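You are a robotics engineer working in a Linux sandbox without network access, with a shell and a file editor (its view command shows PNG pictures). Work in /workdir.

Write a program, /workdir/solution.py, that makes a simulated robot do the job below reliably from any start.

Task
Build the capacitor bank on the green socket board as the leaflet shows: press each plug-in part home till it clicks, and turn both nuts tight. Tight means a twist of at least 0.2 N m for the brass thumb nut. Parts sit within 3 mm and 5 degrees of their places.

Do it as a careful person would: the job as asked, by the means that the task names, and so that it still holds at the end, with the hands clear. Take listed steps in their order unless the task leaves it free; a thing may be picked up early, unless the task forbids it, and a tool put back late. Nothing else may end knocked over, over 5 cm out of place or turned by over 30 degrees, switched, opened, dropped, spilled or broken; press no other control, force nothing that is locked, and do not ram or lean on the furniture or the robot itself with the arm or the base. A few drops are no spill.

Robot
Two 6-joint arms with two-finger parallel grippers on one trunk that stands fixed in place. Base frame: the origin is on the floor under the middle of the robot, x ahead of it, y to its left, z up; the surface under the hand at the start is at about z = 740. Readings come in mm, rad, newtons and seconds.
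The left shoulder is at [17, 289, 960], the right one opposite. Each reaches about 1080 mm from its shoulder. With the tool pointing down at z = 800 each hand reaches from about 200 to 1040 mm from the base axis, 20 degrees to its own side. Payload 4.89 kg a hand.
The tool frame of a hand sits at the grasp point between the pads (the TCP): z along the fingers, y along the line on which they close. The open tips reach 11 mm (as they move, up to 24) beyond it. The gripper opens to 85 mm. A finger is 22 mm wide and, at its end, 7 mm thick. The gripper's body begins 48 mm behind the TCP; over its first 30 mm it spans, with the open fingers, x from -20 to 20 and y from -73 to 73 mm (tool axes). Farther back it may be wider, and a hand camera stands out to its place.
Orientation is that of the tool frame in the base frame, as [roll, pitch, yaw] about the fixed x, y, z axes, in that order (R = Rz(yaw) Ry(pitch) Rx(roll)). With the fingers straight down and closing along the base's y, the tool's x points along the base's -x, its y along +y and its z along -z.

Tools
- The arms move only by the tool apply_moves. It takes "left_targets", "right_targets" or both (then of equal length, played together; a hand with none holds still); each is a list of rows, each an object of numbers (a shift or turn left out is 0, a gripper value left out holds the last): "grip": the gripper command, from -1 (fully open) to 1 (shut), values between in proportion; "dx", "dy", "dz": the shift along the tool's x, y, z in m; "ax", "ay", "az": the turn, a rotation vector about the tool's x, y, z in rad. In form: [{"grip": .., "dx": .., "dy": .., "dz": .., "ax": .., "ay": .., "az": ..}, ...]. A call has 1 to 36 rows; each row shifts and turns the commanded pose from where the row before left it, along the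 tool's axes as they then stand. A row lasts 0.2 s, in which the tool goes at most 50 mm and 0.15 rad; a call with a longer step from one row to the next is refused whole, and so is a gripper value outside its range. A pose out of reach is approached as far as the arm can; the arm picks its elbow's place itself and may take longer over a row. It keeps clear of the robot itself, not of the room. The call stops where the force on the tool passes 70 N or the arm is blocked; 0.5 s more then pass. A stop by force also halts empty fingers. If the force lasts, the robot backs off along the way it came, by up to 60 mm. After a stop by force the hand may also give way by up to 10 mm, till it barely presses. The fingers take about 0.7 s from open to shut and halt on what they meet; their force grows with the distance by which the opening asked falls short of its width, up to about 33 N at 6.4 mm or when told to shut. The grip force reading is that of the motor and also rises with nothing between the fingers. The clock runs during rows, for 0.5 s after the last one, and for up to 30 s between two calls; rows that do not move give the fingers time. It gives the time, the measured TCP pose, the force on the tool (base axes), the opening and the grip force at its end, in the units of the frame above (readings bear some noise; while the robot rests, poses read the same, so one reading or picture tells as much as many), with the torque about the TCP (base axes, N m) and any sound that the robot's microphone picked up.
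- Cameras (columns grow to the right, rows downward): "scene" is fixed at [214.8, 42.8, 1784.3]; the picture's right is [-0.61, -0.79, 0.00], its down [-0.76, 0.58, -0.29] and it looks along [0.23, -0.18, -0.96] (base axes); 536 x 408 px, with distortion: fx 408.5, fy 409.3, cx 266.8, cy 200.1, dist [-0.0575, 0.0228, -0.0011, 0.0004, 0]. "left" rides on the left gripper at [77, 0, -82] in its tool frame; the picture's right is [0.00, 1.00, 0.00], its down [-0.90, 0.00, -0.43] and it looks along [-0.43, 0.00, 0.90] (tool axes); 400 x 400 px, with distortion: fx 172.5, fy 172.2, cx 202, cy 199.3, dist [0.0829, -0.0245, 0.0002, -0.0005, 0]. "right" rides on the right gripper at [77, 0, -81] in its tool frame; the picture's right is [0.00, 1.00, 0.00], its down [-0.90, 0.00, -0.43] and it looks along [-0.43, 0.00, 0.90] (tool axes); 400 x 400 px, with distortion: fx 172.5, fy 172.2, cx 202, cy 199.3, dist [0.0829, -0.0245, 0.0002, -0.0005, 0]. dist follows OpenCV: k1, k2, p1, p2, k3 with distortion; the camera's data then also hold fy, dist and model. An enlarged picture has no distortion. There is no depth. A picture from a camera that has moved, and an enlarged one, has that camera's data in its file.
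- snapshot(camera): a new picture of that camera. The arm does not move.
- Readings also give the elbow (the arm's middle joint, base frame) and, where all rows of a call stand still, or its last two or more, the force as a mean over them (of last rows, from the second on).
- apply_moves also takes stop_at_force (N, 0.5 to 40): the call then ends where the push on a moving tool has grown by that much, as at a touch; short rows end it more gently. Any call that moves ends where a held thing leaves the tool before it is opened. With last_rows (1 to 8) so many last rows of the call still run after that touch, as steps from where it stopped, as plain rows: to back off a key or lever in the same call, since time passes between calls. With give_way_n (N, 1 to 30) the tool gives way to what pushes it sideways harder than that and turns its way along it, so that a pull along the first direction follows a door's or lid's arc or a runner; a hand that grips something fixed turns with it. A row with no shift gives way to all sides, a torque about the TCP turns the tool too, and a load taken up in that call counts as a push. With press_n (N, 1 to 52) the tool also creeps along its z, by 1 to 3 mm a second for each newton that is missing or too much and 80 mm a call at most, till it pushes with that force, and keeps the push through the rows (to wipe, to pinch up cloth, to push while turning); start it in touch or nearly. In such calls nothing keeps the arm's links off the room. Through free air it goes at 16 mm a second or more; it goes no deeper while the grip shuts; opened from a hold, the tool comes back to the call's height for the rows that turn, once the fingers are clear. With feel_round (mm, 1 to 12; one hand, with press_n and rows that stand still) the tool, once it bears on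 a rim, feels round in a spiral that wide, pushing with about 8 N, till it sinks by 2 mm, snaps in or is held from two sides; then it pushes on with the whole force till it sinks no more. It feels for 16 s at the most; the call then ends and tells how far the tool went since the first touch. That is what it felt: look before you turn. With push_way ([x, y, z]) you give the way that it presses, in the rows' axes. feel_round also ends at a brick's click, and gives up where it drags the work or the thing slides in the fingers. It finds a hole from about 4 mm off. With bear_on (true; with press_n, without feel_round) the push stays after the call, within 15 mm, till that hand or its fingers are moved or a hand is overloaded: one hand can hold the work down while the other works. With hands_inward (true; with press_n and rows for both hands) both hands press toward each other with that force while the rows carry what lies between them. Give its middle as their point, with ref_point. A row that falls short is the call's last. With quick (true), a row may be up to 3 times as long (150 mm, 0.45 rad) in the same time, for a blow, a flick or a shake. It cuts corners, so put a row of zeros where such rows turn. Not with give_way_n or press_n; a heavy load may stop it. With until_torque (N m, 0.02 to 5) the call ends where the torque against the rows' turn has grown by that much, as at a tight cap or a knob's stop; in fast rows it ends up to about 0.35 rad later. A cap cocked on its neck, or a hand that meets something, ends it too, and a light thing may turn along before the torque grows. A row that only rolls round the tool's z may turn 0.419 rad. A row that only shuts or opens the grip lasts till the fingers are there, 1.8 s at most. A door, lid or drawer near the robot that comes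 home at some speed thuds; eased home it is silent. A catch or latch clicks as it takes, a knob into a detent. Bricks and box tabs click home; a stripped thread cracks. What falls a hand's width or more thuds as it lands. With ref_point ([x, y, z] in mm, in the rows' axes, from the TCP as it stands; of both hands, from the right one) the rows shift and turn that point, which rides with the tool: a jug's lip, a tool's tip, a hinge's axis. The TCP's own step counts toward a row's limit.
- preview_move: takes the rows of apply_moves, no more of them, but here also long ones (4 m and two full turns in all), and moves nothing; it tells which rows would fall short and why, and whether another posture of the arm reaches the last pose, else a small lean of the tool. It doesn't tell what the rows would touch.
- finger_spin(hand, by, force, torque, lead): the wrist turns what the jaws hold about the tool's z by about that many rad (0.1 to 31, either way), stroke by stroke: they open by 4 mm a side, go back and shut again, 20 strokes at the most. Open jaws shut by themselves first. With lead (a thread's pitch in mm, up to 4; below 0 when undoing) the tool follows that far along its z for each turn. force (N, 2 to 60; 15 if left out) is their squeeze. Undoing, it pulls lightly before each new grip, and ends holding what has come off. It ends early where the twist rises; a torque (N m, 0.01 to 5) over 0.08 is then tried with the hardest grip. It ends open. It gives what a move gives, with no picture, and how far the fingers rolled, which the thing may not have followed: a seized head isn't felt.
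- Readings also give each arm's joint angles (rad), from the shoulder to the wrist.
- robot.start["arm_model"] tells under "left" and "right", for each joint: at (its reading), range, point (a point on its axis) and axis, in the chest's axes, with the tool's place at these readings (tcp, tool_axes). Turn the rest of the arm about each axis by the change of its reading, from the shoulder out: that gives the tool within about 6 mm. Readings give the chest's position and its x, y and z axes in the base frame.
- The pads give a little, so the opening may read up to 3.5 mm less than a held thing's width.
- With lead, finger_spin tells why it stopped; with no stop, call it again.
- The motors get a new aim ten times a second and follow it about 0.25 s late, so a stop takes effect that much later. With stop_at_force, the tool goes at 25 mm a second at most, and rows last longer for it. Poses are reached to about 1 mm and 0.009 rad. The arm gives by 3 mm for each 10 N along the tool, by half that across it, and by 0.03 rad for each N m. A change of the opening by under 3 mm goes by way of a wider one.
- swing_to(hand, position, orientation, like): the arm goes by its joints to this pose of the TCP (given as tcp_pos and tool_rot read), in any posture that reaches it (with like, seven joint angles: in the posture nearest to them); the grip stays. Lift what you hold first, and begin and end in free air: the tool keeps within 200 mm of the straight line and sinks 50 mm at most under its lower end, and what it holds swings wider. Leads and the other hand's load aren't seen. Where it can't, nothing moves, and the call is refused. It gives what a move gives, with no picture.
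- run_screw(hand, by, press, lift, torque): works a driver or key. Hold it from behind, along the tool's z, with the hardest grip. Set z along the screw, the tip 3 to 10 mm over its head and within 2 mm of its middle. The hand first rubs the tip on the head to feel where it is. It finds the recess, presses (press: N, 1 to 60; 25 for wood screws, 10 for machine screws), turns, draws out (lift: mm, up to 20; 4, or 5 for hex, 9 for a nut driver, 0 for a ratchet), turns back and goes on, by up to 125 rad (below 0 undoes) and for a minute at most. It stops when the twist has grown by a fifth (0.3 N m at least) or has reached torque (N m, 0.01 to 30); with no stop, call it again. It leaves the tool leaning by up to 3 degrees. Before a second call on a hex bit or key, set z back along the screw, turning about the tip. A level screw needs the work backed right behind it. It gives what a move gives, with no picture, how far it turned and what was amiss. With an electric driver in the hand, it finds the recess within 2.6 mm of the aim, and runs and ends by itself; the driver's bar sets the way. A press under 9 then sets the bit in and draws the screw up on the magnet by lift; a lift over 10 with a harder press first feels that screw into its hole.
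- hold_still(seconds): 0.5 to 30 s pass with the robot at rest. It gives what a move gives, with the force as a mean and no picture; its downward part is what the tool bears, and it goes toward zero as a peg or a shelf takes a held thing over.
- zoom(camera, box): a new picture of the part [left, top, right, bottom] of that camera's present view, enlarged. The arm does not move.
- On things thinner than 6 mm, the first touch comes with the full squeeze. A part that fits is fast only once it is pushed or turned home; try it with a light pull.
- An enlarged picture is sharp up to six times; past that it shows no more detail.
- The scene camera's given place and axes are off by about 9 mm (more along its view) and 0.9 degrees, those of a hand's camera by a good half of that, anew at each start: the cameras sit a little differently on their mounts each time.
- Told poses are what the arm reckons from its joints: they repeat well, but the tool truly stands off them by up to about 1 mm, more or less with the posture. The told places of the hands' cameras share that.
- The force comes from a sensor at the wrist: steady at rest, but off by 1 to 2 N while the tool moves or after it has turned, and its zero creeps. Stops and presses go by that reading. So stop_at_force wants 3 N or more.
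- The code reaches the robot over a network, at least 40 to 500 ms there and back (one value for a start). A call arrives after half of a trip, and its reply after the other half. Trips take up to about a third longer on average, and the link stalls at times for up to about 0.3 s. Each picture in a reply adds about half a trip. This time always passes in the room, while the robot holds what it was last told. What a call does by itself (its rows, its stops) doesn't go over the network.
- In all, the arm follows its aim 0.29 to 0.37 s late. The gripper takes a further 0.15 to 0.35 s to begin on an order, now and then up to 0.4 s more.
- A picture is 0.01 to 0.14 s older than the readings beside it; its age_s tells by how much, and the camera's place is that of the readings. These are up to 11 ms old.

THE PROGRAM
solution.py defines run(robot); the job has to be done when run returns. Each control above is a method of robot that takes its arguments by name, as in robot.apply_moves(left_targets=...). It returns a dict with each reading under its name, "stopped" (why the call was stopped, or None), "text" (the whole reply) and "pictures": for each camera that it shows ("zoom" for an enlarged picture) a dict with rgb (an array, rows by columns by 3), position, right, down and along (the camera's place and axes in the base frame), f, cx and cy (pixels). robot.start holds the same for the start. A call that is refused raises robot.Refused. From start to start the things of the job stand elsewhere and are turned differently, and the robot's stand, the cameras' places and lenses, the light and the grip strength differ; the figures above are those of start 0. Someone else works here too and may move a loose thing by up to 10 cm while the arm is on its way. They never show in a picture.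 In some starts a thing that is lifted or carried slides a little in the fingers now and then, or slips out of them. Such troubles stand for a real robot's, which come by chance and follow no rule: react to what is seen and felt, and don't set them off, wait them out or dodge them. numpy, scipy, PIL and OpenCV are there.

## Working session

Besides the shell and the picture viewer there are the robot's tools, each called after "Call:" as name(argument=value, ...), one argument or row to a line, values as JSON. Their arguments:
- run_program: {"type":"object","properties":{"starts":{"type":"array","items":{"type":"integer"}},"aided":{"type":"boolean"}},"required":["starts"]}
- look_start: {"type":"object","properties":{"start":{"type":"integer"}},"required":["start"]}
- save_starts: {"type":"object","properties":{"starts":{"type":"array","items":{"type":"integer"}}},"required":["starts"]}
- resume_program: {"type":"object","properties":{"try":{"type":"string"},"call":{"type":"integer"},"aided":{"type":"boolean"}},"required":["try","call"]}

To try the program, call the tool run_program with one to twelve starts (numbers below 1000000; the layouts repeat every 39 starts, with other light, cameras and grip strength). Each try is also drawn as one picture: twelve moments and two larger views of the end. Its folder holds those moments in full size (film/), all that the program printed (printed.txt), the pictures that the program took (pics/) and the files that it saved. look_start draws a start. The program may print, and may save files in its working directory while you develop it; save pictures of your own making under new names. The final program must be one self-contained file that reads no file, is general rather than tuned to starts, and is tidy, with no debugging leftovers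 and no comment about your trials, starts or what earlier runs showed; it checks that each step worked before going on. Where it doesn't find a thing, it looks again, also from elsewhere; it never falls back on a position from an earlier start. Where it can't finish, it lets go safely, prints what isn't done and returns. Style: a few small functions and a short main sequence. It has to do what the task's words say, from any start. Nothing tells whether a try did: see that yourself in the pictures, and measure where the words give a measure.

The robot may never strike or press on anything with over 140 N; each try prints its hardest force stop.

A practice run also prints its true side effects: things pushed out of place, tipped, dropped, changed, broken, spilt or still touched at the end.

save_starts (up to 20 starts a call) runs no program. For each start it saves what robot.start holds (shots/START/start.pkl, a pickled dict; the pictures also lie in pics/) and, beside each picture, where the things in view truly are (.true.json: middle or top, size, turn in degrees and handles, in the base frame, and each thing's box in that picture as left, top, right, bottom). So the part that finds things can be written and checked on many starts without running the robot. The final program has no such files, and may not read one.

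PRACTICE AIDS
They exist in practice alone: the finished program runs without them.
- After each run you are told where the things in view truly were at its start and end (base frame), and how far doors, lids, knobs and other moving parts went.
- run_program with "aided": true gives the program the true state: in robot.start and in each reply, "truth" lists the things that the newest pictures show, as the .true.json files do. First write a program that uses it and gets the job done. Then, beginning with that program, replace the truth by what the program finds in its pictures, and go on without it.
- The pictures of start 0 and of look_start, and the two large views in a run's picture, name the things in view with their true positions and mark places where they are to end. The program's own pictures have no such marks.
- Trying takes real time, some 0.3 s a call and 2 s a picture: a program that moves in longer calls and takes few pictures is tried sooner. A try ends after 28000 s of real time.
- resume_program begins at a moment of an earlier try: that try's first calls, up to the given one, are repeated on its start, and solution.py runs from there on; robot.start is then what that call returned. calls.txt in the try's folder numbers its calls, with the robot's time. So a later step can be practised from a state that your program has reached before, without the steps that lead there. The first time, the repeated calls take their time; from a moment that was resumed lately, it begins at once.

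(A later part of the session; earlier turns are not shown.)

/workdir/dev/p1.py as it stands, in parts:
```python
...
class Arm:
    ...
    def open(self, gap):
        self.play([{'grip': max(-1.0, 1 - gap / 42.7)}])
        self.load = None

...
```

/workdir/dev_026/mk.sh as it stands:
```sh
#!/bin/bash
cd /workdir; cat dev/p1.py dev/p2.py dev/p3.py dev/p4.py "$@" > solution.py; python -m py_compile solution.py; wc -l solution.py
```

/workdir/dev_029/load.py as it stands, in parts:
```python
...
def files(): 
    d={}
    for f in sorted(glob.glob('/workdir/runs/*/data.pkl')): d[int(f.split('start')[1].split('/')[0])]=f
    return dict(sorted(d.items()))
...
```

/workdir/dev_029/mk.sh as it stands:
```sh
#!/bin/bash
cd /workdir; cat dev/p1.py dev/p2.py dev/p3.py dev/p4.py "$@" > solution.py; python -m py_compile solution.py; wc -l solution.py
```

Call:
run_program(
  starts=[1002,2117,3260,4389,5531,6674,7809,8946,10083,11224,12367,13500],
  aided=false,
)

```text
start 1002: the program ran to its end; ended at 1365 s after 538 calls; force stops 0; side effects: none; picture: runs/030_start1002/film.png
truly, at the start (base frame, mm): red clamp bar middle [543.0, -3.0, 755.0], turned -93.0 degrees; yellow tank capacitor middle [434.0, -44.0, 750.0], turned -170.0 degrees; yellow tank capacitor middle [539.0, 226.0, 750.0], turned -92.0 degrees; yellow tank capacitor middle [429.0, 230.0, 750.0], turned -132.0 degrees; yellow tank capacitor middle [442.0, 119.0, 750.0], turned -123.0 degrees; yellow tank capacitor middle [485.0, 207.0, 750.0], turned -145.0 degrees; yellow tank capacitor middle [778.0, 0.0, 750.0], turned 31.0 degrees; blue current sensor middle [624.0, -286.0, 748.0], turned 116.0 degrees; white bleeder resistor middle [754.0, -262.0, 753.0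], turned -108.0 degrees; brass thumb nut middle [544.0, -235.0, 749.0], turned 101.0 degrees; brass thumb nut middle [452.0, -132.0, 749.0], turned -53.0 degrees; antistatic pad middle [702.0, -246.0, 747.0], turned -90.0 degrees; antistatic pad middle [609.0, 222.0, 747.0], turned -98.0 degrees; yellow patch plug middle [690.0, -431.0, 747.0], turned -90.0 degrees; antistatic pad middle [702.0, 208.0, 747.0], turned -90.0 degrees; yellow patch lead middle [576.0, -464.0, 743.0]
truly, at the end (base frame, mm): red clamp bar middle [669.0, -21.0, 800.0], turned -89.0 degrees; yellow tank capacitor middle [669.0, 50.0, 774.0], turned 90.0 degrees; yellow tank capacitor middle [669.0, -34.0, 774.0], turned -90.0 degrees; yellow tank capacitor middle [670.0, -90.0, 774.0], turned -90.0 degrees; yellow tank capacitor middle [669.0, -6.0, 774.0], turned -90.0 degrees; yellow tank capacitor middle [670.0, -62.0, 774.0], turned -90.0 degrees; yellow tank capacitor middle [669.0, 22.0, 774.0], turned 90.0 degrees; blue current sensor middle [611.0, 32.0, 776.0], turned 91.0 degrees; white bleeder resistor middle [611.0, -72.0, 767.0], turned -90.0 degrees; brass thumb nut middle [668.0, 82.0, 814.0], turned 63.0 degrees; brass thumb nut middle [670.0, -122.0, 814.0], turned 97.0 degrees; yellow patch lead middle [576.0, -464.0, 743.0]; orange patch lead middle [576.0, -582.0, 743.0]; antistatic pad middle [609.0, 222.0, 747.0], turned -98.0 degrees; yellow patch plug middle [690.0, -431.0, 747.0], turned -90.0 degrees; yellow patch plug middle [690.0, -497.0, 747.0], turned -90.0 degrees
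Setback: the capacitor is no longer where it was.
Setback: the thumb nut has slipped.
The capacitor bank is built.

start 2117: the program ran to its end; ended at 1504 s after 580 calls; force stops 0; side effects: none; picture: runs/030_start2117/film.png
truly, at the start (base frame, mm): red clamp bar middle [546.0, 23.0, 755.0], turned -89.0 degrees; yellow tank capacitor middle [424.0, 192.0, 750.0], turned -79.0 degrees; yellow tank capacitor middle [469.0, 38.0, 750.0], turned 29.0 degrees; yellow tank capacitor middle [488.0, 157.0, 750.0], turned -108.0 degrees; yellow tank capacitor middle [779.0, 237.0, 750.0], turned -93.0 degrees; yellow tank capacitor middle [835.0, 287.0, 751.0], turned -87.0 degrees; yellow tank capacitor middle [743.0, 87.0, 750.0], turned -13.0 degrees; blue current sensor middle [674.0, -311.0, 748.0], turned 114.0 degrees; white bleeder resistor middle [539.0, -181.0, 753.0], turned 169.0 degrees; brass thumb nut middle [776.0, -191.0, 749.0], turned 43.0 degrees; brass thumb nut middle [604.0, -173.0, 749.0], turned 117.0 degrees; yellow patch plug middle [690.0, -381.0, 747.0], turned -90.0 degrees; antistatic pad middle [702.0, -196.0, 747.0], turned -90.0 degrees; yellow patch lead middle [576.0, -414.0, 743.0]; yellow patch plug middle [690.0, -447.0, 747.0], turned -90.0 degrees; antistatic pad middle [702.0, 258.0, 747.0], turned -90.0 degrees
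truly, at the end (base frame, mm): red clamp bar middle [664.0, 31.0, 800.0], turned 89.0 degrees; yellow tank capacitor middle [664.0, 45.0, 774.0], turned 89.0 degrees; yellow tank capacitor middle [664.0, 74.0, 774.0], turned -91.0 degrees; yellow tank capacitor middle [664.0, 18.0, 774.0], turned -91.0 degrees; yellow tank capacitor middle [663.0, -10.0, 775.0], turned 89.0 degrees; yellow tank capacitor middle [662.0, -38.0, 774.0], turned -91.0 degrees; yellow tank capacitor middle [664.0, 101.0, 774.0], turned -91.0 degrees; blue current sensor middle [606.0, 84.0, 776.0], turned -90.0 degrees; white bleeder resistor middle [605.0, -20.0, 767.0], turned 89.0 degrees; brass thumb nut middle [662.0, -70.0, 814.0], turned 4.0 degrees; brass thumb nut middle [665.0, 133.0, 814.0], turned 60.0 degrees; yellow patch lead middle [576.0, -414.0, 743.0]; orange patch lead middle [576.0, -532.0, 743.0]; antistatic pad middle [595.0, 258.0, 747.0], turned -90.0 degrees; yellow patch plug middle [690.0, -381.0, 747.0], turned -90.0 degrees; yellow patch plug middle [690.0, -447.0, 747.0], turned -90.0 degrees
Setback: the resistor is no longer where it was.
Setback: the clamp bar needs a better grip.
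Setback: the clamp bar needs a better grip.
Setback: the clamp bar needs a better grip.
The capacitor bank is built.

start 3260: the program ran to its end; ended at 1363 s after 569 calls; force stops 0; side effects: none; picture: runs/030_start3260/film.png
truly, at the start (base frame, mm): red clamp bar middle [469.0, -84.0, 755.0], turned -91.0 degrees; yellow tank capacitor middle [510.0, 218.0, 767.0], turned 141.0 degrees; yellow tank capacitor middle [442.0, 114.0, 750.0], turned 61.0 degrees; yellow tank capacitor middle [335.0, 99.0, 750.0], turned -22.0 degrees; yellow tank capacitor middle [604.0, 198.0, 754.0], turned 177.0 degrees; yellow tank capacitor middle [685.0, 44.0, 750.0], turned 77.0 degrees; yellow tank capacitor middle [735.0, 172.0, 750.0], turned -56.0 degrees; blue current sensor middle [572.0, -397.0, 748.0], turned -104.0 degrees; white bleeder resistor middle [585.0, -294.0, 753.0], turned 134.0 degrees; brass thumb nut middle [716.0, -265.0, 749.0], turned -96.0 degrees; brass thumb nut middle [366.0, -40.0, 749.0], turned 151.0 degrees; antistatic pad middle [652.0, -296.0, 747.0], turned -90.0 degrees; yellow patch plug middle [641.0, -481.0, 747.0], turned -90.0 degrees; small parts carton middle [825.0, -358.0, 785.0], turned -90.0 degrees; yellow patch lead middle [526.0, -514.0, 743.0]; small parts carton middle [825.0, -442.0, 785.0], turned -88.0 degrees
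truly, at the end (base frame, mm): red clamp bar middle [617.0, -69.0, 800.0], turned -88.0 degrees; yellow tank capacitor middle [615.0, 0.0, 774.0], turned 92.0 degrees; yellow tank capacitor middle [617.0, -56.0, 774.0], turned -88.0 degrees; yellow tank capacitor middle [620.0, -140.0, 775.0], turned 92.0 degrees; yellow tank capacitor middle [616.0, -28.0, 774.0], turned -88.0 degrees; yellow tank capacitor middle [618.0, -84.0, 774.0], turned 92.0 degrees; yellow tank capacitor middle [619.0, -112.0, 775.0], turned 92.0 degrees; blue current sensor middle [558.0, -20.0, 776.0], turned 92.0 degrees; white bleeder resistor middle [561.0, -124.0, 767.0], turned 92.0 degrees; brass thumb nut middle [620.0, -172.0, 814.0], turned -120.0 degrees; brass thumb nut middle [614.0, 32.0, 814.0], turned 118.0 degrees; yellow patch lead middle [526.0, -514.0, 743.0]; yellow patch plug middle [641.0, -481.0, 747.0], turned -90.0 degrees; antistatic pad middle [652.0, -296.0, 747.0], turned -90.0 degrees; yellow patch plug middle [641.0, -547.0, 747.0], turned -90.0 degrees; orange patch lead middle [527.0, -632.0, 743.0]
Setback: the capacitor is no longer where it was.
Setback: the capacitor needs a better grip.
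Setback: the capacitor needs a better grip.
Setback: no capacitor could be lifted.
The capacitor bank is built.

start 4389: the program ran to its end; ended at 1328 s after 526 calls; force stops 0; side effects: none; picture: runs/030_start4389/film.png
truly, at the start (base frame, mm): red clamp bar middle [470.0, 36.0, 755.0], turned -82.0 degrees; yellow tank capacitor middle [475.0, 241.0, 750.0], turned 94.0 degrees; yellow tank capacitor middle [602.0, 323.0, 750.0], turned 11.0 degrees; yellow tank capacitor middle [401.0, 216.0, 750.0], turned 15.0 degrees; yellow tank capacitor middle [787.0, 309.0, 750.0], turned -167.0 degrees; yellow tank capacitor middle [347.0, 78.0, 750.0], turned 63.0 degrees; yellow tank capacitor middle [414.0, 304.0, 750.0], turned 33.0 degrees; blue current sensor middle [704.0, -40.0, 748.0], turned 41.0 degrees; white bleeder resistor middle [405.0, -37.0, 753.0], turned 75.0 degrees; brass thumb nut middle [524.0, -201.0, 749.0], turned 115.0 degrees; brass thumb nut middle [744.0, -323.0, 749.0], turned 7.0 degrees; antistatic pad middle [652.0, -196.0, 747.0], turned -90.0 degrees; antistatic pad middle [655.0, 258.0, 747.0], turned -92.0 degrees; antistatic pad middle [544.0, 258.0, 747.0], turned -90.0 degrees; yellow patch plug middle [640.0, -381.0, 747.0], turned -90.0 degrees; socket board middle [600.0, 30.0, 778.0], turned -90.0 degrees
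truly, at the end (base frame, mm): red clamp bar middle [619.0, 29.0, 800.0], turned -90.0 degrees; yellow tank capacitor middle [619.0, -12.0, 774.0], turned 90.0 degrees; yellow tank capacitor middle [620.0, 72.0, 774.0], turned 90.0 degrees; yellow tank capacitor middle [619.0, 44.0, 774.0], turned 90.0 degrees; yellow tank capacitor middle [620.0, 100.0, 774.0], turned -90.0 degrees; yellow tank capacitor middle [619.0, -40.0, 774.0], turned 90.0 degrees; yellow tank capacitor middle [619.0, 16.0, 774.0], turned -90.0 degrees; blue current sensor middle [561.0, 82.0, 776.0], turned 90.0 degrees; white bleeder resistor middle [561.0, -22.0, 767.0], turned 90.0 degrees; brass thumb nut middle [620.0, 132.0, 814.0], turned 119.0 degrees; brass thumb nut middle [619.0, -72.0, 814.0], turned -19.0 degrees; yellow patch lead middle [526.0, -414.0, 743.0]; orange patch lead middle [526.0, -532.0, 743.0]; antistatic pad middle [544.0, 258.0, 747.0], turned -90.0 degrees; yellow patch plug middle [640.0, -381.0, 747.0], turned -90.0 degrees; yellow patch plug middle [640.0, -447.0, 747.0], turned -90.0 degrees
Setback: the capacitor has slipped.
Setback: no capacitor could be lifted.
Setback: no sensor could be lifted.
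The capacitor bank is built.

start 5531: the program ran to its end; ended at 1504 s after 618 calls; force stops 0; side effects: none; picture: runs/030_start5531/film.png
truly, at the start (base frame, mm): red clamp bar middle [578.0, 80.0, 755.0], turned -90.0 degrees; yellow tank capacitor middle [522.0, 124.0, 750.0], turned -54.0 degrees; yellow tank capacitor middle [560.0, 309.0, 750.0], turned 90.0 degrees; yellow tank capacitor middle [504.0, 346.0, 750.0], turned 163.0 degrees; yellow tank capacitor middle [466.0, 238.0, 750.0], turned -168.0 degrees; yellow tank capacitor middle [808.0, 306.0, 750.0], turned 27.0 degrees; yellow tank capacitor middle [797.0, 109.0, 750.0], turned 105.0 degrees; blue current sensor middle [631.0, -147.0, 748.0], turned 149.0 degrees; white bleeder resistor middle [853.0, -162.0, 753.0], turned -63.0 degrees; brass thumb nut middle [480.0, -6.0, 749.0], turned -122.0 degrees; brass thumb nut middle [823.0, -284.0, 749.0], turned 153.0 degrees; antistatic pad middle [752.0, -146.0, 747.0], turned -90.0 degrees; yellow patch lead middle [626.0, -364.0, 743.0]; yellow patch plug middle [740.0, -331.0, 747.0], turned -90.0 degrees; yellow patch plug middle [740.0, -397.0, 747.0], turned -90.0 degrees; antistatic pad middle [645.0, 308.0, 747.0], turned -90.0 degrees
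truly, at the end (base frame, mm): red clamp bar middle [718.0, 83.0, 800.0], turned -89.0 degrees; yellow tank capacitor middle [718.0, 40.0, 774.0], turned 91.0 degrees; yellow tank capacitor middle [718.0, 68.0, 774.0], turned -89.0 degrees; yellow tank capacitor middle [718.0, 96.0, 774.0], turned -89.0 degrees; yellow tank capacitor middle [717.0, 152.0, 774.0], turned 91.0 degrees; yellow tank capacitor middle [717.0, 124.0, 774.0], turned -89.0 degrees; yellow tank capacitor middle [719.0, 12.0, 774.0], turned 91.0 degrees; blue current sensor middle [659.0, 133.0, 776.0], turned 91.0 degrees; white bleeder resistor middle [661.0, 29.0, 767.0], turned -89.0 degrees; brass thumb nut middle [719.0, -20.0, 814.0], turned -147.0 degrees; brass thumb nut middle [717.0, 184.0, 814.0], turned 99.0 degrees; yellow patch lead middle [626.0, -364.0, 743.0]; orange patch lead middle [626.0, -482.0, 743.0]; antistatic pad middle [645.0, 308.0, 747.0], turned -90.0 degrees; antistatic pad middle [720.0, 311.0, 747.0], turned -103.0 degrees; yellow patch plug middle [740.0, -397.0, 747.0], turned -90.0 degrees
Setback: the capacitor has slipped.
Setback: the capacitor is no longer where it was.
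Setback: the left hand did not get through (stopped in row 9 (left hand): the held thing left the tool; the commanded pose is now the measured one).
Setback: the sensor has slipped.
Setback: the thumb nut is not in its seat.
The capacitor bank is built.

start 6674: the program ran to its end; ended at 1217 s after 454 calls; force stops 0; side effects: none; picture: runs/030_start6674/film.png
truly, at the start (base frame, mm): red clamp bar middle [538.0, 3.0, 755.0], turned -85.0 degrees; yellow tank capacitor middle [422.0, 2.0, 750.0], turned 88.0 degrees; yellow tank capacitor middle [618.0, 276.0, 767.0], turned -80.0 degrees; yellow tank capacitor middle [490.0, 218.0, 750.0], turned -86.0 degrees; yellow tank capacitor middle [779.0, 255.0, 750.0], turned -125.0 degrees; yellow tank capacitor middle [549.0, 306.0, 750.0], turned -52.0 degrees; yellow tank capacitor middle [729.0, 138.0, 754.0], turned 1.0 degrees; blue current sensor middle [743.0, 40.0, 748.0], turned 158.0 degrees; white bleeder resistor middle [576.0, -298.0, 753.0], turned -19.0 degrees; brass thumb nut middle [398.0, -115.0, 749.0], turned 16.0 degrees; brass thumb nut middle [637.0, -169.0, 749.0], turned 153.0 degrees; bar rest middle [538.0, 3.0, 745.0], turned -85.0 degrees; antistatic pad middle [702.0, -196.0, 747.0], turned -90.0 degrees; antistatic pad middle [618.0, 276.0, 747.0], turned -80.0 degrees; socket board middle [650.0, 30.0, 778.0], turned -90.0 degrees; antistatic pad middle [702.0, 258.0, 747.0], turned -90.0 degrees
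truly, at the end (base frame, mm): red clamp bar middle [668.0, 29.0, 800.0], turned -90.0 degrees; yellow tank capacitor middle [669.0, 16.0, 774.0], turned -90.0 degrees; yellow tank capacitor middle [669.0, -13.0, 774.0], turned -90.0 degrees; yellow tank capacitor middle [668.0, 44.0, 775.0], turned 90.0 degrees; yellow tank capacitor middle [669.0, 99.0, 774.0], turned 90.0 degrees; yellow tank capacitor middle [669.0, -40.0, 774.0], turned -90.0 degrees; yellow tank capacitor middle [669.0, 72.0, 774.0], turned 90.0 degrees; blue current sensor middle [611.0, 82.0, 776.0], turned 90.0 degrees; white bleeder resistor middle [610.0, -22.0, 767.0], turned -90.0 degrees; brass thumb nut middle [668.0, -72.0, 814.0], turned -6.0 degrees; brass thumb nut middle [669.0, 131.0, 814.0], turned 131.0 degrees; yellow patch lead middle [576.0, -414.0, 743.0]; orange patch lead middle [576.0, -532.0, 743.0]; antistatic pad middle [618.0, 276.0, 747.0], turned -80.0 degrees; yellow patch plug middle [690.0, -381.0, 747.0], turned -90.0 degrees; yellow patch plug middle [690.0, -447.0, 747.0], turned -90.0 degrees
Setback: the capacitor needs a better grip.
The capacitor bank is built.

start 7809: the program ran to its end; ended at 1274 s after 443 calls; force stops 0; side effects: none; picture: runs/030_start7809/film.png
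truly, at the start (base frame, mm): red clamp bar middle [542.0, 53.0, 755.0], turned -87.0 degrees; yellow tank capacitor middle [437.0, 56.0, 750.0], turned 178.0 degrees; yellow tank capacitor middle [736.0, -3.0, 750.0], turned -168.0 degrees; yellow tank capacitor middle [795.0, 347.0, 750.0], turned -93.0 degrees; yellow tank capacitor middle [855.0, 259.0, 750.0], turned 42.0 degrees; yellow tank capacitor middle [514.0, 288.0, 750.0], turned 120.0 degrees; yellow tank capacitor middle [467.0, 201.0, 750.0], turned 106.0 degrees; blue current sensor middle [628.0, -249.0, 748.0], turned -42.0 degrees; white bleeder resistor middle [415.0, -95.0, 753.0], turned 104.0 degrees; brass thumb nut middle [783.0, 95.0, 749.0], turned 112.0 degrees; brass thumb nut middle [596.0, -141.0, 749.0], turned 134.0 degrees; antistatic pad middle [595.0, 258.0, 747.0], turned -90.0 degrees; antistatic pad middle [702.0, -196.0, 747.0], turned -90.0 degrees; antistatic pad middle [702.0, 258.0, 747.0], turned -90.0 degrees; socket board middle [650.0, 30.0, 778.0], turned -90.0 degrees; yellow patch plug middle [690.0, -381.0, 747.0], turned -90.0 degrees
truly, at the end (base frame, mm): red clamp bar middle [669.0, 29.0, 800.0], turned -90.0 degrees; yellow tank capacitor middle [670.0, 44.0, 774.0], turned -90.0 degrees; yellow tank capacitor middle [670.0, 16.0, 774.0], turned -90.0 degrees; yellow tank capacitor middle [670.0, -12.0, 774.0], turned -90.0 degrees; yellow tank capacitor middle [669.0, 100.0, 774.0], turned -90.0 degrees; yellow tank capacitor middle [669.0, -40.0, 774.0], turned -90.0 degrees; yellow tank capacitor middle [670.0, 72.0, 774.0], turned 90.0 degrees; blue current sensor middle [612.0, 82.0, 776.0], turned -90.0 degrees; white bleeder resistor middle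 [611.0, -22.0, 767.0], turned 90.0 degrees; brass thumb nut middle [669.0, -72.0, 814.0], turned 121.0 degrees; brass thumb nut middle [670.0, 132.0, 814.0], turned 129.0 degrees; yellow patch lead middle [576.0, -414.0, 743.0]; orange patch lead middle [576.0, -532.0, 743.0]; antistatic pad middle [595.0, 258.0, 747.0], turned -90.0 degrees; yellow patch plug middle [690.0, -381.0, 747.0], turned -90.0 degrees; yellow patch plug middle [690.0, -447.0, 747.0], turned -90.0 degrees
The capacitor bank is built.

start 8946: the program ran to its end; ended at 1388 s after 469 calls; force stops 0; side effects: none; picture: runs/030_start8946/film.png
truly, at the start (base frame, mm): red clamp bar middle [541.0, -14.0, 755.0], turned -95.0 degrees; yellow tank capacitor middle [846.0, 300.0, 750.0], turned 34.0 degrees; yellow tank capacitor middle [555.0, 161.0, 750.0], turned 71.0 degrees; yellow tank capacitor middle [526.0, 229.0, 750.0], turned 19.0 degrees; yellow tank capacitor middle [803.0, 261.0, 755.0], turned -126.0 degrees; yellow tank capacitor middle [457.0, 38.0, 750.0], turned -72.0 degrees; yellow tank capacitor middle [764.0, 234.0, 750.0], turned 82.0 degrees; blue current sensor middle [759.0, -14.0, 748.0], turned 91.0 degrees; white bleeder resistor middle [553.0, -168.0, 753.0], turned -151.0 degrees; brass thumb nut middle [428.0, 103.0, 749.0], turned 171.0 degrees; brass thumb nut middle [807.0, -272.0, 749.0], turned 63.0 degrees; antistatic pad middle [595.0, 258.0, 747.0], turned -90.0 degrees; antistatic pad middle [701.0, 243.0, 747.0], turned -84.0 degrees; bar rest middle [541.0, -14.0, 745.0], turned -95.0 degrees; antistatic pad middle [702.0, -196.0, 747.0], turned -90.0 degrees; socket board middle [650.0, 30.0, 778.0], turned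 -90.0 degrees
truly, at the end (base frame, mm): red clamp bar middle [670.0, 29.0, 800.0], turned -90.0 degrees; yellow tank capacitor middle [670.0, 16.0, 774.0], turned 90.0 degrees; yellow tank capacitor middle [670.0, 72.0, 774.0], turned 90.0 degrees; yellow tank capacitor middle [669.0, 44.0, 774.0], turned -90.0 degrees; yellow tank capacitor middle [670.0, -12.0, 775.0], turned -90.0 degrees; yellow tank capacitor middle [669.0, 100.0, 774.0], turned -90.0 degrees; yellow tank capacitor middle [670.0, -40.0, 774.0], turned -90.0 degrees; blue current sensor middle [611.0, 82.0, 776.0], turned 91.0 degrees; white bleeder resistor middle [612.0, -23.0, 767.0], turned -90.0 degrees; brass thumb nut middle [670.0, -72.0, 814.0], turned 146.0 degrees; brass thumb nut middle [669.0, 132.0, 814.0], turned 44.0 degrees; yellow patch lead middle [576.0, -414.0, 743.0]; orange patch lead middle [576.0, -532.0, 743.0]; antistatic pad middle [595.0, 258.0, 747.0], turned -90.0 degrees; yellow patch plug middle [690.0, -381.0, 747.0], turned -90.0 degrees; yellow patch plug middle [690.0, -447.0, 747.0], turned -90.0 degrees
Setback: the capacitor needs a better grip.
The capacitor bank is built.

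start 10083: the program ran to its end; ended at 1326 s after 457 calls; force stops 0; side effects: none; picture: runs/030_start10083/film.png
truly, at the start (base frame, mm): red clamp bar middle [470.0, 36.0, 755.0], turned -82.0 degrees; yellow tank capacitor middle [475.0, 241.0, 750.0], turned 94.0 degrees; yellow tank capacitor middle [602.0, 323.0, 750.0], turned 11.0 degrees; yellow tank capacitor middle [401.0, 216.0, 750.0], turned 15.0 degrees; yellow tank capacitor middle [787.0, 309.0, 750.0], turned -167.0 degrees; yellow tank capacitor middle [347.0, 78.0, 750.0], turned 63.0 degrees; yellow tank capacitor middle [414.0, 304.0, 750.0], turned 33.0 degrees; blue current sensor middle [704.0, -40.0, 748.0], turned 41.0 degrees; white bleeder resistor middle [405.0, -37.0, 753.0], turned 75.0 degrees; brass thumb nut middle [524.0, -201.0, 749.0], turned 115.0 degrees; brass thumb nut middle [744.0, -323.0, 749.0], turned 7.0 degrees; antistatic pad middle [544.0, 258.0, 747.0], turned -90.0 degrees; antistatic pad middle [655.0, 258.0, 747.0], turned -92.0 degrees; antistatic pad middle [652.0, -196.0, 747.0], turned -90.0 degrees; small parts carton middle [825.0, -258.0, 785.0], turned -90.0 degrees; small parts carton middle [825.0, -258.0, 755.0], turned -88.0 degrees
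truly, at the end (base frame, mm): red clamp bar middle [619.0, 30.0, 800.0], turned -90.0 degrees; yellow tank capacitor middle [619.0, 17.0, 775.0], turned 90.0 degrees; yellow tank capacitor middle [619.0, 73.0, 775.0], turned 90.0 degrees; yellow tank capacitor middle [619.0, -39.0, 774.0], turned 90.0 degrees; yellow tank capacitor middle [619.0, 101.0, 774.0], turned -90.0 degrees; yellow tank capacitor middle [619.0, 45.0, 775.0], turned -90.0 degrees; yellow tank capacitor middle [619.0, -11.0, 775.0], turned -90.0 degrees; blue current sensor middle [561.0, 82.0, 776.0], turned -90.0 degrees; white bleeder resistor middle [561.0, -21.0, 767.0], turned 90.0 degrees; brass thumb nut middle [619.0, -71.0, 814.0], turned 94.0 degrees; brass thumb nut middle [619.0, 133.0, 814.0], turned -18.0 degrees; yellow patch lead middle [526.0, -414.0, 743.0]; orange patch lead middle [526.0, -532.0, 743.0]; antistatic pad middle [544.0, 258.0, 747.0], turned -90.0 degrees; yellow patch plug middle [640.0, -381.0, 747.0], turned -90.0 degrees; yellow patch plug middle [640.0, -447.0, 747.0], turned -90.0 degrees
The capacitor bank is built.

start 11224: the program ran to its end; ended at 1142 s after 433 calls; force stops 0; side effects: none; picture: runs/030_start11224/film.png
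truly, at the start (base frame, mm): red clamp bar middle [478.0, -20.0, 755.0], turned -90.0 degrees; yellow tank capacitor middle [393.0, 169.0, 750.0], turned -146.0 degrees; yellow tank capacitor middle [787.0, 221.0, 750.0], turned 154.0 degrees; yellow tank capacitor middle [487.0, 176.0, 750.0], turned 68.0 degrees; yellow tank capacitor middle [747.0, 272.0, 750.0], turned -82.0 degrees; yellow tank capacitor middle [330.0, 3.0, 750.0], turned -153.0 degrees; yellow tank capacitor middle [736.0, 37.0, 750.0], turned -6.0 degrees; blue current sensor middle [586.0, -370.0, 748.0], turned 155.0 degrees; white bleeder resistor middle [453.0, -176.0, 753.0], turned 0.0 degrees; brass thumb nut middle [488.0, -298.0, 749.0], turned 176.0 degrees; brass thumb nut middle [421.0, -75.0, 749.0], turned -79.0 degrees; antistatic pad middle [545.0, 208.0, 747.0], turned -90.0 degrees; antistatic pad middle [652.0, 208.0, 747.0], turned -90.0 degrees; antistatic pad middle [652.0, -246.0, 747.0], turned -90.0 degrees; yellow patch plug middle [640.0, -431.0, 747.0], turned -90.0 degrees; socket board middle [600.0, -20.0, 778.0], turned -90.0 degrees
truly, at the end (base frame, mm): red clamp bar middle [618.0, -19.0, 800.0], turned -90.0 degrees; yellow tank capacitor middle [619.0, -6.0, 774.0], turned -90.0 degrees; yellow tank capacitor middle [619.0, -62.0, 774.0], turned 90.0 degrees; yellow tank capacitor middle [618.0, 22.0, 774.0], turned -90.0 degrees; yellow tank capacitor middle [619.0, -90.0, 774.0], turned 90.0 degrees; yellow tank capacitor middle [619.0, -34.0, 774.0], turned 90.0 degrees; yellow tank capacitor middle [618.0, 50.0, 774.0], turned -90.0 degrees; blue current sensor middle [560.0, 31.0, 776.0], turned 91.0 degrees; white bleeder resistor middle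 [561.0, -73.0, 767.0], turned -90.0 degrees; brass thumb nut middle [618.0, 82.0, 814.0], turned 152.0 degrees; brass thumb nut middle [619.0, -122.0, 814.0], turned -102.0 degrees; yellow patch lead middle [526.0, -464.0, 743.0]; yellow patch plug middle [640.0, -431.0, 747.0], turned -90.0 degrees; orange patch lead middle [526.0, -582.0, 743.0]; antistatic pad middle [545.0, 208.0, 747.0], turned -90.0 degrees; yellow patch plug middle [640.0, -497.0, 747.0], turned -90.0 degrees
The capacitor bank is built.

start 12367: the program ran to its end; ended at 1646 s after 563 calls; force stops 0; side effects: none; picture: runs/030_start12367/film.png
truly, at the start (base frame, mm): red clamp bar middle [523.0, -179.0, 755.0], turned -84.0 degrees; yellow tank capacitor middle [797.0, 133.0, 750.0], turned -140.0 degrees; yellow tank capacitor middle [451.0, 31.0, 750.0], turned 86.0 degrees; yellow tank capacitor middle [409.0, -100.0, 750.0], turned 14.0 degrees; yellow tank capacitor middle [768.0, 176.0, 750.0], turned -120.0 degrees; yellow tank capacitor middle [692.0, 100.0, 767.0], turned -88.0 degrees; yellow tank capacitor middle [493.0, 153.0, 750.0], turned -93.0 degrees; blue current sensor middle [776.0, -326.0, 748.0], turned 16.0 degrees; white bleeder resistor middle [662.0, -451.0, 753.0], turned 147.0 degrees; brass thumb nut middle [794.0, -485.0, 749.0], turned -75.0 degrees; brass thumb nut middle [546.0, -395.0, 749.0], turned -37.0 degrees; antistatic pad middle [595.0, 108.0, 747.0], turned -90.0 degrees; antistatic pad middle [692.0, 100.0, 747.0], turned -88.0 degrees; yellow patch plug middle [690.0, -531.0, 747.0], turned -90.0 degrees; yellow patch lead middle [576.0, -564.0, 743.0]; yellow patch plug middle [690.0, -597.0, 747.0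], turned -90.0 degrees
truly, at the end (base frame, mm): red clamp bar middle [670.0, -121.0, 800.0], turned -91.0 degrees; yellow tank capacitor middle [670.0, -190.0, 774.0], turned 90.0 degrees; yellow tank capacitor middle [669.0, -78.0, 774.0], turned -90.0 degrees; yellow tank capacitor middle [670.0, -50.0, 774.0], turned 90.0 degrees; yellow tank capacitor middle [670.0, -162.0, 774.0], turned 90.0 degrees; yellow tank capacitor middle [669.0, -106.0, 774.0], turned -90.0 degrees; yellow tank capacitor middle [669.0, -134.0, 774.0], turned -90.0 degrees; blue current sensor middle [612.0, -68.0, 776.0], turned 90.0 degrees; white bleeder resistor middle [611.0, -172.0, 767.0], turned 90.0 degrees; brass thumb nut middle [669.0, -222.0, 814.0], turned 134.0 degrees; brass thumb nut middle [670.0, -18.0, 814.0], turned -61.0 degrees; yellow patch lead middle [576.0, -564.0, 743.0]; bar rest middle [523.0, -179.0, 745.0], turned -84.0 degrees; antistatic pad middle [702.0, -346.0, 747.0], turned -90.0 degrees; yellow patch plug middle [690.0, -597.0, 747.0], turned -90.0 degrees; orange patch lead middle [576.0, -682.0, 743.0]
Setback: the left hand did not get through (stopped in row 22 (left hand): the held thing left the tool; the commanded pose is now the measured one).
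Setback: no clamp bar could be lifted.
Setback: no thumb nut could be lifted.
The capacitor bank is built.

start 13500: the program ran to its end; ended at 1321 s after 496 calls; force stops 0; side effects: none; picture: runs/030_start13500/film.png
truly, at the start (base frame, mm): red clamp bar middle [532.0, 10.0, 755.0], turned -92.0 degrees; yellow tank capacitor middle [433.0, 208.0, 750.0], turned -147.0 degrees; yellow tank capacitor middle [847.0, 245.0, 751.0], turned 148.0 degrees; yellow tank capacitor middle [474.0, -52.0, 750.0], turned 86.0 degrees; yellow tank capacitor middle [645.0, 304.0, 750.0], turned 174.0 degrees; yellow tank capacitor middle [421.0, 306.0, 750.0], turned -76.0 degrees; yellow tank capacitor middle [785.0, -79.0, 750.0], turned 53.0 degrees; blue current sensor middle [417.0, -276.0, 748.0], turned -106.0 degrees; white bleeder resistor middle [669.0, -181.0, 756.0], turned -125.0 degrees; brass thumb nut middle [805.0, -278.0, 749.0], turned -24.0 degrees; brass thumb nut middle [709.0, -302.0, 749.0], turned 15.0 degrees; antistatic pad middle [628.0, -193.0, 747.0], turned -61.0 degrees; yellow patch lead middle [576.0, -414.0, 743.0]; yellow patch plug middle [690.0, -381.0, 747.0], turned -90.0 degrees; yellow patch plug middle [690.0, -447.0, 747.0], turned -90.0 degrees; orange patch plug middle [690.0, -499.0, 747.0], turned -90.0 degrees
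truly, at the end (base frame, mm): red clamp bar middle [669.0, 32.0, 800.0], turned -90.0 degrees; yellow tank capacitor middle [668.0, 73.0, 774.0], turned -90.0 degrees; yellow tank capacitor middle [669.0, 17.0, 774.0], turned 90.0 degrees; yellow tank capacitor middle [669.0, -39.0, 774.0], turned 90.0 degrees; yellow tank capacitor middle [668.0, 45.0, 775.0], turned -90.0 degrees; yellow tank capacitor middle [668.0, 101.0, 774.0], turned 90.0 degrees; yellow tank capacitor middle [669.0, -11.0, 774.0], turned 90.0 degrees; blue current sensor middle [610.0, 82.0, 776.0], turned 91.0 degrees; white bleeder resistor middle [611.0, -21.0, 767.0], turned -90.0 degrees; brass thumb nut middle [667.0, 133.0, 814.0], turned -64.0 degrees; brass thumb nut middle [669.0, -71.0, 814.0], turned -10.0 degrees; yellow patch lead middle [576.0, -414.0, 743.0]; orange patch lead middle [576.0, -532.0, 743.0]; antistatic pad middle [581.0, 257.0, 747.0], turned -79.0 degrees; yellow patch plug middle [690.0, -381.0, 747.0], turned -90.0 degrees; yellow patch plug middle [690.0, -447.0, 747.0], turned -90.0 degrees
Setback: the left hand did not get through (stopped in row 1 (left hand): the held thing left the tool; the commanded pose is now the measured one).
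The capacitor bank is built.
```

```bash
cd /workdir; dev/mk.sh dev/dbg.py
```

```text
1580 solution.py
```

Call:
run_program(
  starts=[2117,3260,5531,12367,4389],
  aided=true,
)

```text
start 2117: the program ran to its end; ended at 1237 s after 446 calls; force stops 0; side effects: none; picture: runs/031_start2117/film.png
truly, at the start (base frame, mm): red clamp bar middle [546.0, 23.0, 755.0], turned -89.0 degrees; yellow tank capacitor middle [424.0, 192.0, 750.0], turned -79.0 degrees; yellow tank capacitor middle [469.0, 38.0, 750.0], turned 29.0 degrees; yellow tank capacitor middle [488.0, 157.0, 750.0], turned -108.0 degrees; yellow tank capacitor middle [779.0, 237.0, 750.0], turned -93.0 degrees; yellow tank capacitor middle [835.0, 287.0, 751.0], turned -87.0 degrees; yellow tank capacitor middle [743.0, 87.0, 750.0], turned -13.0 degrees; blue current sensor middle [674.0, -311.0, 748.0], turned 114.0 degrees; white bleeder resistor middle [539.0, -181.0, 753.0], turned 169.0 degrees; brass thumb nut middle [776.0, -191.0, 749.0], turned 43.0 degrees; brass thumb nut middle [604.0, -173.0, 749.0], turned 117.0 degrees; yellow patch plug middle [690.0, -381.0, 747.0], turned -90.0 degrees; antistatic pad middle [702.0, -196.0, 747.0], turned -90.0 degrees; yellow patch lead middle [576.0, -414.0, 743.0]; yellow patch plug middle [690.0, -447.0, 747.0], turned -90.0 degrees; antistatic pad middle [702.0, 258.0, 747.0], turned -90.0 degrees
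truly, at the end (base frame, mm): red clamp bar middle [668.0, 31.0, 800.0], turned -89.0 degrees; yellow tank capacitor middle [668.0, 44.0, 774.0], turned 91.0 degrees; yellow tank capacitor middle [668.0, 72.0, 774.0], turned -89.0 degrees; yellow tank capacitor middle [669.0, 16.0, 774.0], turned -89.0 degrees; yellow tank capacitor middle [669.0, -12.0, 774.0], turned 91.0 degrees; yellow tank capacitor middle [669.0, -40.0, 774.0], turned -89.0 degrees; yellow tank capacitor middle [668.0, 100.0, 774.0], turned -89.0 degrees; blue current sensor middle [610.0, 81.0, 776.0], turned -89.0 degrees; white bleeder resistor middle [611.0, -22.0, 767.0], turned 91.0 degrees; brass thumb nut middle [667.0, 132.0, 814.0], turned 5.0 degrees; brass thumb nut middle [669.0, -72.0, 814.0], turned 121.0 degrees; yellow patch lead middle [576.0, -414.0, 743.0]; orange patch lead middle [576.0, -532.0, 743.0]; antistatic pad middle [595.0, 258.0, 747.0], turned -90.0 degrees; yellow patch plug middle [690.0, -381.0, 747.0], turned -90.0 degrees; yellow patch plug middle [690.0, -447.0, 747.0], turned -90.0 degrees
The capacitor bank is built.

start 3260: the program ran to its end; ended at 1166 s after 457 calls; force stops 0; side effects: none; picture: runs/031_start3260/film.png
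truly, at the start (base frame, mm): red clamp bar middle [469.0, -84.0, 755.0], turned -91.0 degrees; yellow tank capacitor middle [510.0, 218.0, 767.0], turned 141.0 degrees; yellow tank capacitor middle [442.0, 114.0, 750.0], turned 61.0 degrees; yellow tank capacitor middle [335.0, 99.0, 750.0], turned -22.0 degrees; yellow tank capacitor middle [604.0, 198.0, 754.0], turned 177.0 degrees; yellow tank capacitor middle [685.0, 44.0, 750.0], turned 77.0 degrees; yellow tank capacitor middle [735.0, 172.0, 750.0], turned -56.0 degrees; blue current sensor middle [572.0, -397.0, 748.0], turned -104.0 degrees; white bleeder resistor middle [585.0, -294.0, 753.0], turned 134.0 degrees; brass thumb nut middle [716.0, -265.0, 749.0], turned -96.0 degrees; brass thumb nut middle [366.0, -40.0, 749.0], turned 151.0 degrees; antistatic pad middle [652.0, -296.0, 747.0], turned -90.0 degrees; yellow patch plug middle [641.0, -481.0, 747.0], turned -90.0 degrees; small parts carton middle [825.0, -358.0, 785.0], turned -90.0 degrees; yellow patch lead middle [526.0, -514.0, 743.0]; small parts carton middle [825.0, -442.0, 785.0], turned -88.0 degrees
truly, at the end (base frame, mm): red clamp bar middle [618.0, -72.0, 800.0], turned -90.0 degrees; yellow tank capacitor middle [617.0, -29.0, 774.0], turned 90.0 degrees; yellow tank capacitor middle [617.0, -85.0, 775.0], turned -90.0 degrees; yellow tank capacitor middle [617.0, -1.0, 774.0], turned 90.0 degrees; yellow tank capacitor middle [617.0, -57.0, 774.0], turned 90.0 degrees; yellow tank capacitor middle [617.0, -141.0, 775.0], turned -90.0 degrees; yellow tank capacitor middle [617.0, -113.0, 775.0], turned 90.0 degrees; blue current sensor middle [559.0, -19.0, 776.0], turned -90.0 degrees; white bleeder resistor middle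 [559.0, -124.0, 767.0], turned 90.0 degrees; brass thumb nut middle [617.0, -173.0, 814.0], turned -133.0 degrees; brass thumb nut middle [617.0, 31.0, 814.0], turned 128.0 degrees; yellow patch lead middle [526.0, -514.0, 743.0]; yellow patch plug middle [641.0, -481.0, 747.0], turned -90.0 degrees; antistatic pad middle [652.0, -296.0, 747.0], turned -90.0 degrees; yellow patch plug middle [641.0, -547.0, 747.0], turned -90.0 degrees; orange patch lead middle [527.0, -632.0, 743.0]
Setback: the capacitor is no longer where it was.
The capacitor bank is built.

start 5531: the program ran to its end; ended at 1217 s after 478 calls; force stops 0; side effects: none; picture: runs/031_start5531/film.png
truly, at the start (base frame, mm): red clamp bar middle [578.0, 80.0, 755.0], turned -90.0 degrees; yellow tank capacitor middle [522.0, 124.0, 750.0], turned -54.0 degrees; yellow tank capacitor middle [560.0, 309.0, 750.0], turned 90.0 degrees; yellow tank capacitor middle [504.0, 346.0, 750.0], turned 163.0 degrees; yellow tank capacitor middle [466.0, 238.0, 750.0], turned -168.0 degrees; yellow tank capacitor middle [808.0, 306.0, 750.0], turned 27.0 degrees; yellow tank capacitor middle [797.0, 109.0, 750.0], turned 105.0 degrees; blue current sensor middle [631.0, -147.0, 748.0], turned 149.0 degrees; white bleeder resistor middle [853.0, -162.0, 753.0], turned -63.0 degrees; brass thumb nut middle [480.0, -6.0, 749.0], turned -122.0 degrees; brass thumb nut middle [823.0, -284.0, 749.0], turned 153.0 degrees; antistatic pad middle [752.0, -146.0, 747.0], turned -90.0 degrees; yellow patch lead middle [626.0, -364.0, 743.0]; yellow patch plug middle [740.0, -331.0, 747.0], turned -90.0 degrees; yellow patch plug middle [740.0, -397.0, 747.0], turned -90.0 degrees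; antistatic pad middle [645.0, 308.0, 747.0], turned -90.0 degrees
truly, at the end (base frame, mm): red clamp bar middle [718.0, 81.0, 800.0], turned -90.0 degrees; yellow tank capacitor middle [719.0, 10.0, 774.0], turned 90.0 degrees; yellow tank capacitor middle [720.0, 38.0, 774.0], turned -90.0 degrees; yellow tank capacitor middle [719.0, 66.0, 774.0], turned -90.0 degrees; yellow tank capacitor middle [719.0, 122.0, 774.0], turned 90.0 degrees; yellow tank capacitor middle [718.0, 150.0, 774.0], turned -90.0 degrees; yellow tank capacitor middle [719.0, 94.0, 774.0], turned 90.0 degrees; blue current sensor middle [661.0, 132.0, 776.0], turned -90.0 degrees; white bleeder resistor middle [661.0, 28.0, 767.0], turned -90.0 degrees; brass thumb nut middle [720.0, -22.0, 814.0], turned -179.0 degrees; brass thumb nut middle [718.0, 182.0, 814.0], turned 126.0 degrees; yellow patch lead middle [626.0, -364.0, 743.0]; orange patch lead middle [626.0, -482.0, 743.0]; antistatic pad middle [645.0, 308.0, 747.0], turned -90.0 degrees; yellow patch plug middle [740.0, -397.0, 747.0], turned -90.0 degrees; orange patch plug middle [740.0, -449.0, 747.0], turned -90.0 degrees
Setback: the capacitor is no longer where it was.
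The capacitor bank is built.

start 12367: the program ran to its end; ended at 1387 s after 461 calls; force stops 0; side effects: none; picture: runs/031_start12367/film.png
truly, at the start (base frame, mm): red clamp bar middle [523.0, -179.0, 755.0], turned -84.0 degrees; yellow tank capacitor middle [797.0, 133.0, 750.0], turned -140.0 degrees; yellow tank capacitor middle [451.0, 31.0, 750.0], turned 86.0 degrees; yellow tank capacitor middle [409.0, -100.0, 750.0], turned 14.0 degrees; yellow tank capacitor middle [768.0, 176.0, 750.0], turned -120.0 degrees; yellow tank capacitor middle [692.0, 100.0, 767.0], turned -88.0 degrees; yellow tank capacitor middle [493.0, 153.0, 750.0], turned -93.0 degrees; blue current sensor middle [776.0, -326.0, 748.0], turned 16.0 degrees; white bleeder resistor middle [662.0, -451.0, 753.0], turned 147.0 degrees; brass thumb nut middle [794.0, -485.0, 749.0], turned -75.0 degrees; brass thumb nut middle [546.0, -395.0, 749.0], turned -37.0 degrees; antistatic pad middle [595.0, 108.0, 747.0], turned -90.0 degrees; antistatic pad middle [692.0, 100.0, 747.0], turned -88.0 degrees; yellow patch plug middle [690.0, -531.0, 747.0], turned -90.0 degrees; yellow patch lead middle [576.0, -564.0, 743.0]; yellow patch plug middle [690.0, -597.0, 747.0], turned -90.0 degrees
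truly, at the end (base frame, mm): red clamp bar middle [669.0, -121.0, 800.0], turned -90.0 degrees; yellow tank capacitor middle [668.0, -134.0, 774.0], turned 90.0 degrees; yellow tank capacitor middle [668.0, -78.0, 774.0], turned -90.0 degrees; yellow tank capacitor middle [668.0, -50.0, 774.0], turned 90.0 degrees; yellow tank capacitor middle [668.0, -162.0, 775.0], turned 90.0 degrees; yellow tank capacitor middle [669.0, -106.0, 774.0], turned -90.0 degrees; yellow tank capacitor middle [669.0, -190.0, 775.0], turned -90.0 degrees; blue current sensor middle [610.0, -68.0, 776.0], turned -90.0 degrees; white bleeder resistor middle [611.0, -172.0, 767.0], turned 90.0 degrees; brass thumb nut middle [669.0, -222.0, 814.0], turned -98.0 degrees; brass thumb nut middle [668.0, -18.0, 814.0], turned -66.0 degrees; yellow patch lead middle [576.0, -564.0, 743.0]; bar rest middle [523.0, -179.0, 745.0], turned -84.0 degrees; antistatic pad middle [702.0, -346.0, 747.0], turned -90.0 degrees; yellow patch plug middle [690.0, -597.0, 747.0], turned -90.0 degrees; orange patch lead middle [576.0, -682.0, 743.0]
Setback: the capacitor has slipped.
The capacitor bank is built.

start 4389: the program ran to its end; ended at 1417 s after 599 calls; force stops 0; side effects: none; picture: runs/031_start4389/film.png
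truly, at the start (base frame, mm): red clamp bar middle [470.0, 36.0, 755.0], turned -82.0 degrees; yellow tank capacitor middle [475.0, 241.0, 750.0], turned 94.0 degrees; yellow tank capacitor middle [602.0, 323.0, 750.0], turned 11.0 degrees; yellow tank capacitor middle [401.0, 216.0, 750.0], turned 15.0 degrees; yellow tank capacitor middle [787.0, 309.0, 750.0], turned -167.0 degrees; yellow tank capacitor middle [347.0, 78.0, 750.0], turned 63.0 degrees; yellow tank capacitor middle [414.0, 304.0, 750.0], turned 33.0 degrees; blue current sensor middle [704.0, -40.0, 748.0], turned 41.0 degrees; white bleeder resistor middle [405.0, -37.0, 753.0], turned 75.0 degrees; brass thumb nut middle [524.0, -201.0, 749.0], turned 115.0 degrees; brass thumb nut middle [744.0, -323.0, 749.0], turned 7.0 degrees; antistatic pad middle [652.0, -196.0, 747.0], turned -90.0 degrees; antistatic pad middle [655.0, 258.0, 747.0], turned -92.0 degrees; antistatic pad middle [544.0, 258.0, 747.0], turned -90.0 degrees; yellow patch plug middle [640.0, -381.0, 747.0], turned -90.0 degrees; socket board middle [600.0, 30.0, 778.0], turned -90.0 degrees
truly, at the end (base frame, mm): red clamp bar middle [618.0, 29.0, 800.0], turned -90.0 degrees; yellow tank capacitor middle [619.0, 16.0, 774.0], turned 90.0 degrees; yellow tank capacitor middle [619.0, 72.0, 774.0], turned 90.0 degrees; yellow tank capacitor middle [619.0, -40.0, 774.0], turned 90.0 degrees; yellow tank capacitor middle [619.0, 100.0, 774.0], turned -90.0 degrees; yellow tank capacitor middle [619.0, 44.0, 774.0], turned -90.0 degrees; yellow tank capacitor middle [619.0, -12.0, 774.0], turned -90.0 degrees; blue current sensor middle [561.0, 82.0, 776.0], turned 90.0 degrees; white bleeder resistor middle [561.0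, -22.0, 767.0], turned -90.0 degrees; brass thumb nut middle [619.0, 132.0, 814.0], turned 82.0 degrees; brass thumb nut middle [618.0, -72.0, 814.0], turned -35.0 degrees; yellow patch lead middle [526.0, -414.0, 743.0]; orange patch lead middle [526.0, -532.0, 743.0]; antistatic pad middle [544.0, 258.0, 747.0], turned -90.0 degrees; yellow patch plug middle [640.0, -381.0, 747.0], turned -90.0 degrees; yellow patch plug middle [640.0, -447.0, 747.0], turned -90.0 degrees
Setback: the capacitor has slipped.
Setback: the resistor is no longer where it was.
Setback: the thumb nut needs a better grip.
The capacitor bank is built.
```

```bash
cd /workdir; cat > dev/pm.py <<'E'
# pm.py run t0 t1 cols size : montage of the zoom pictures of a try between two times
import sys,glob,cv2,json,numpy as np
d=glob.glob('/workdir/runs/'+sys.argv[1]+'*')[0]; t0,t1,cols,size=float(sys.argv[2]),float(sys.argv[3]),int(sys.argv[4]),int(sys.argv[5])
Z=[l.split() for l in open(d+'/calls.txt') if 'zoom' in l]; F=sorted(glob.glob(d+'/pics/*_zoom.png'),key=lambda f:int(f.split('/')[-1].split('_')[0]))
assert len(Z)==len(F),(len(Z),len(F))
ims=[cv2.putText(cv2.resize(cv2.imread(f),(size,size),interpolation=cv2.INTER_AREA),'#%s %.0fs'%(z[0],float(z[1])),(3,14),0,.45,(0,0,255),1) for z,f in zip(Z,F) if t0<=float(z[1])<=t1]
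ims+=[ims[0]*0]*(-len(ims)%cols)
cv2.imwrite('/workdir/view/a.png',np.vstack([np.hstack(ims[i:i+cols]) for i in range(0,len(ims),cols)])); print(len(ims))
E
grep -n finger_spin runs/030_start2117/calls.txt | head -1; python dev/pm.py 030_start2117 735 1030 6 220
```

```text
545:545 1127.7 s finger_spin
42
```

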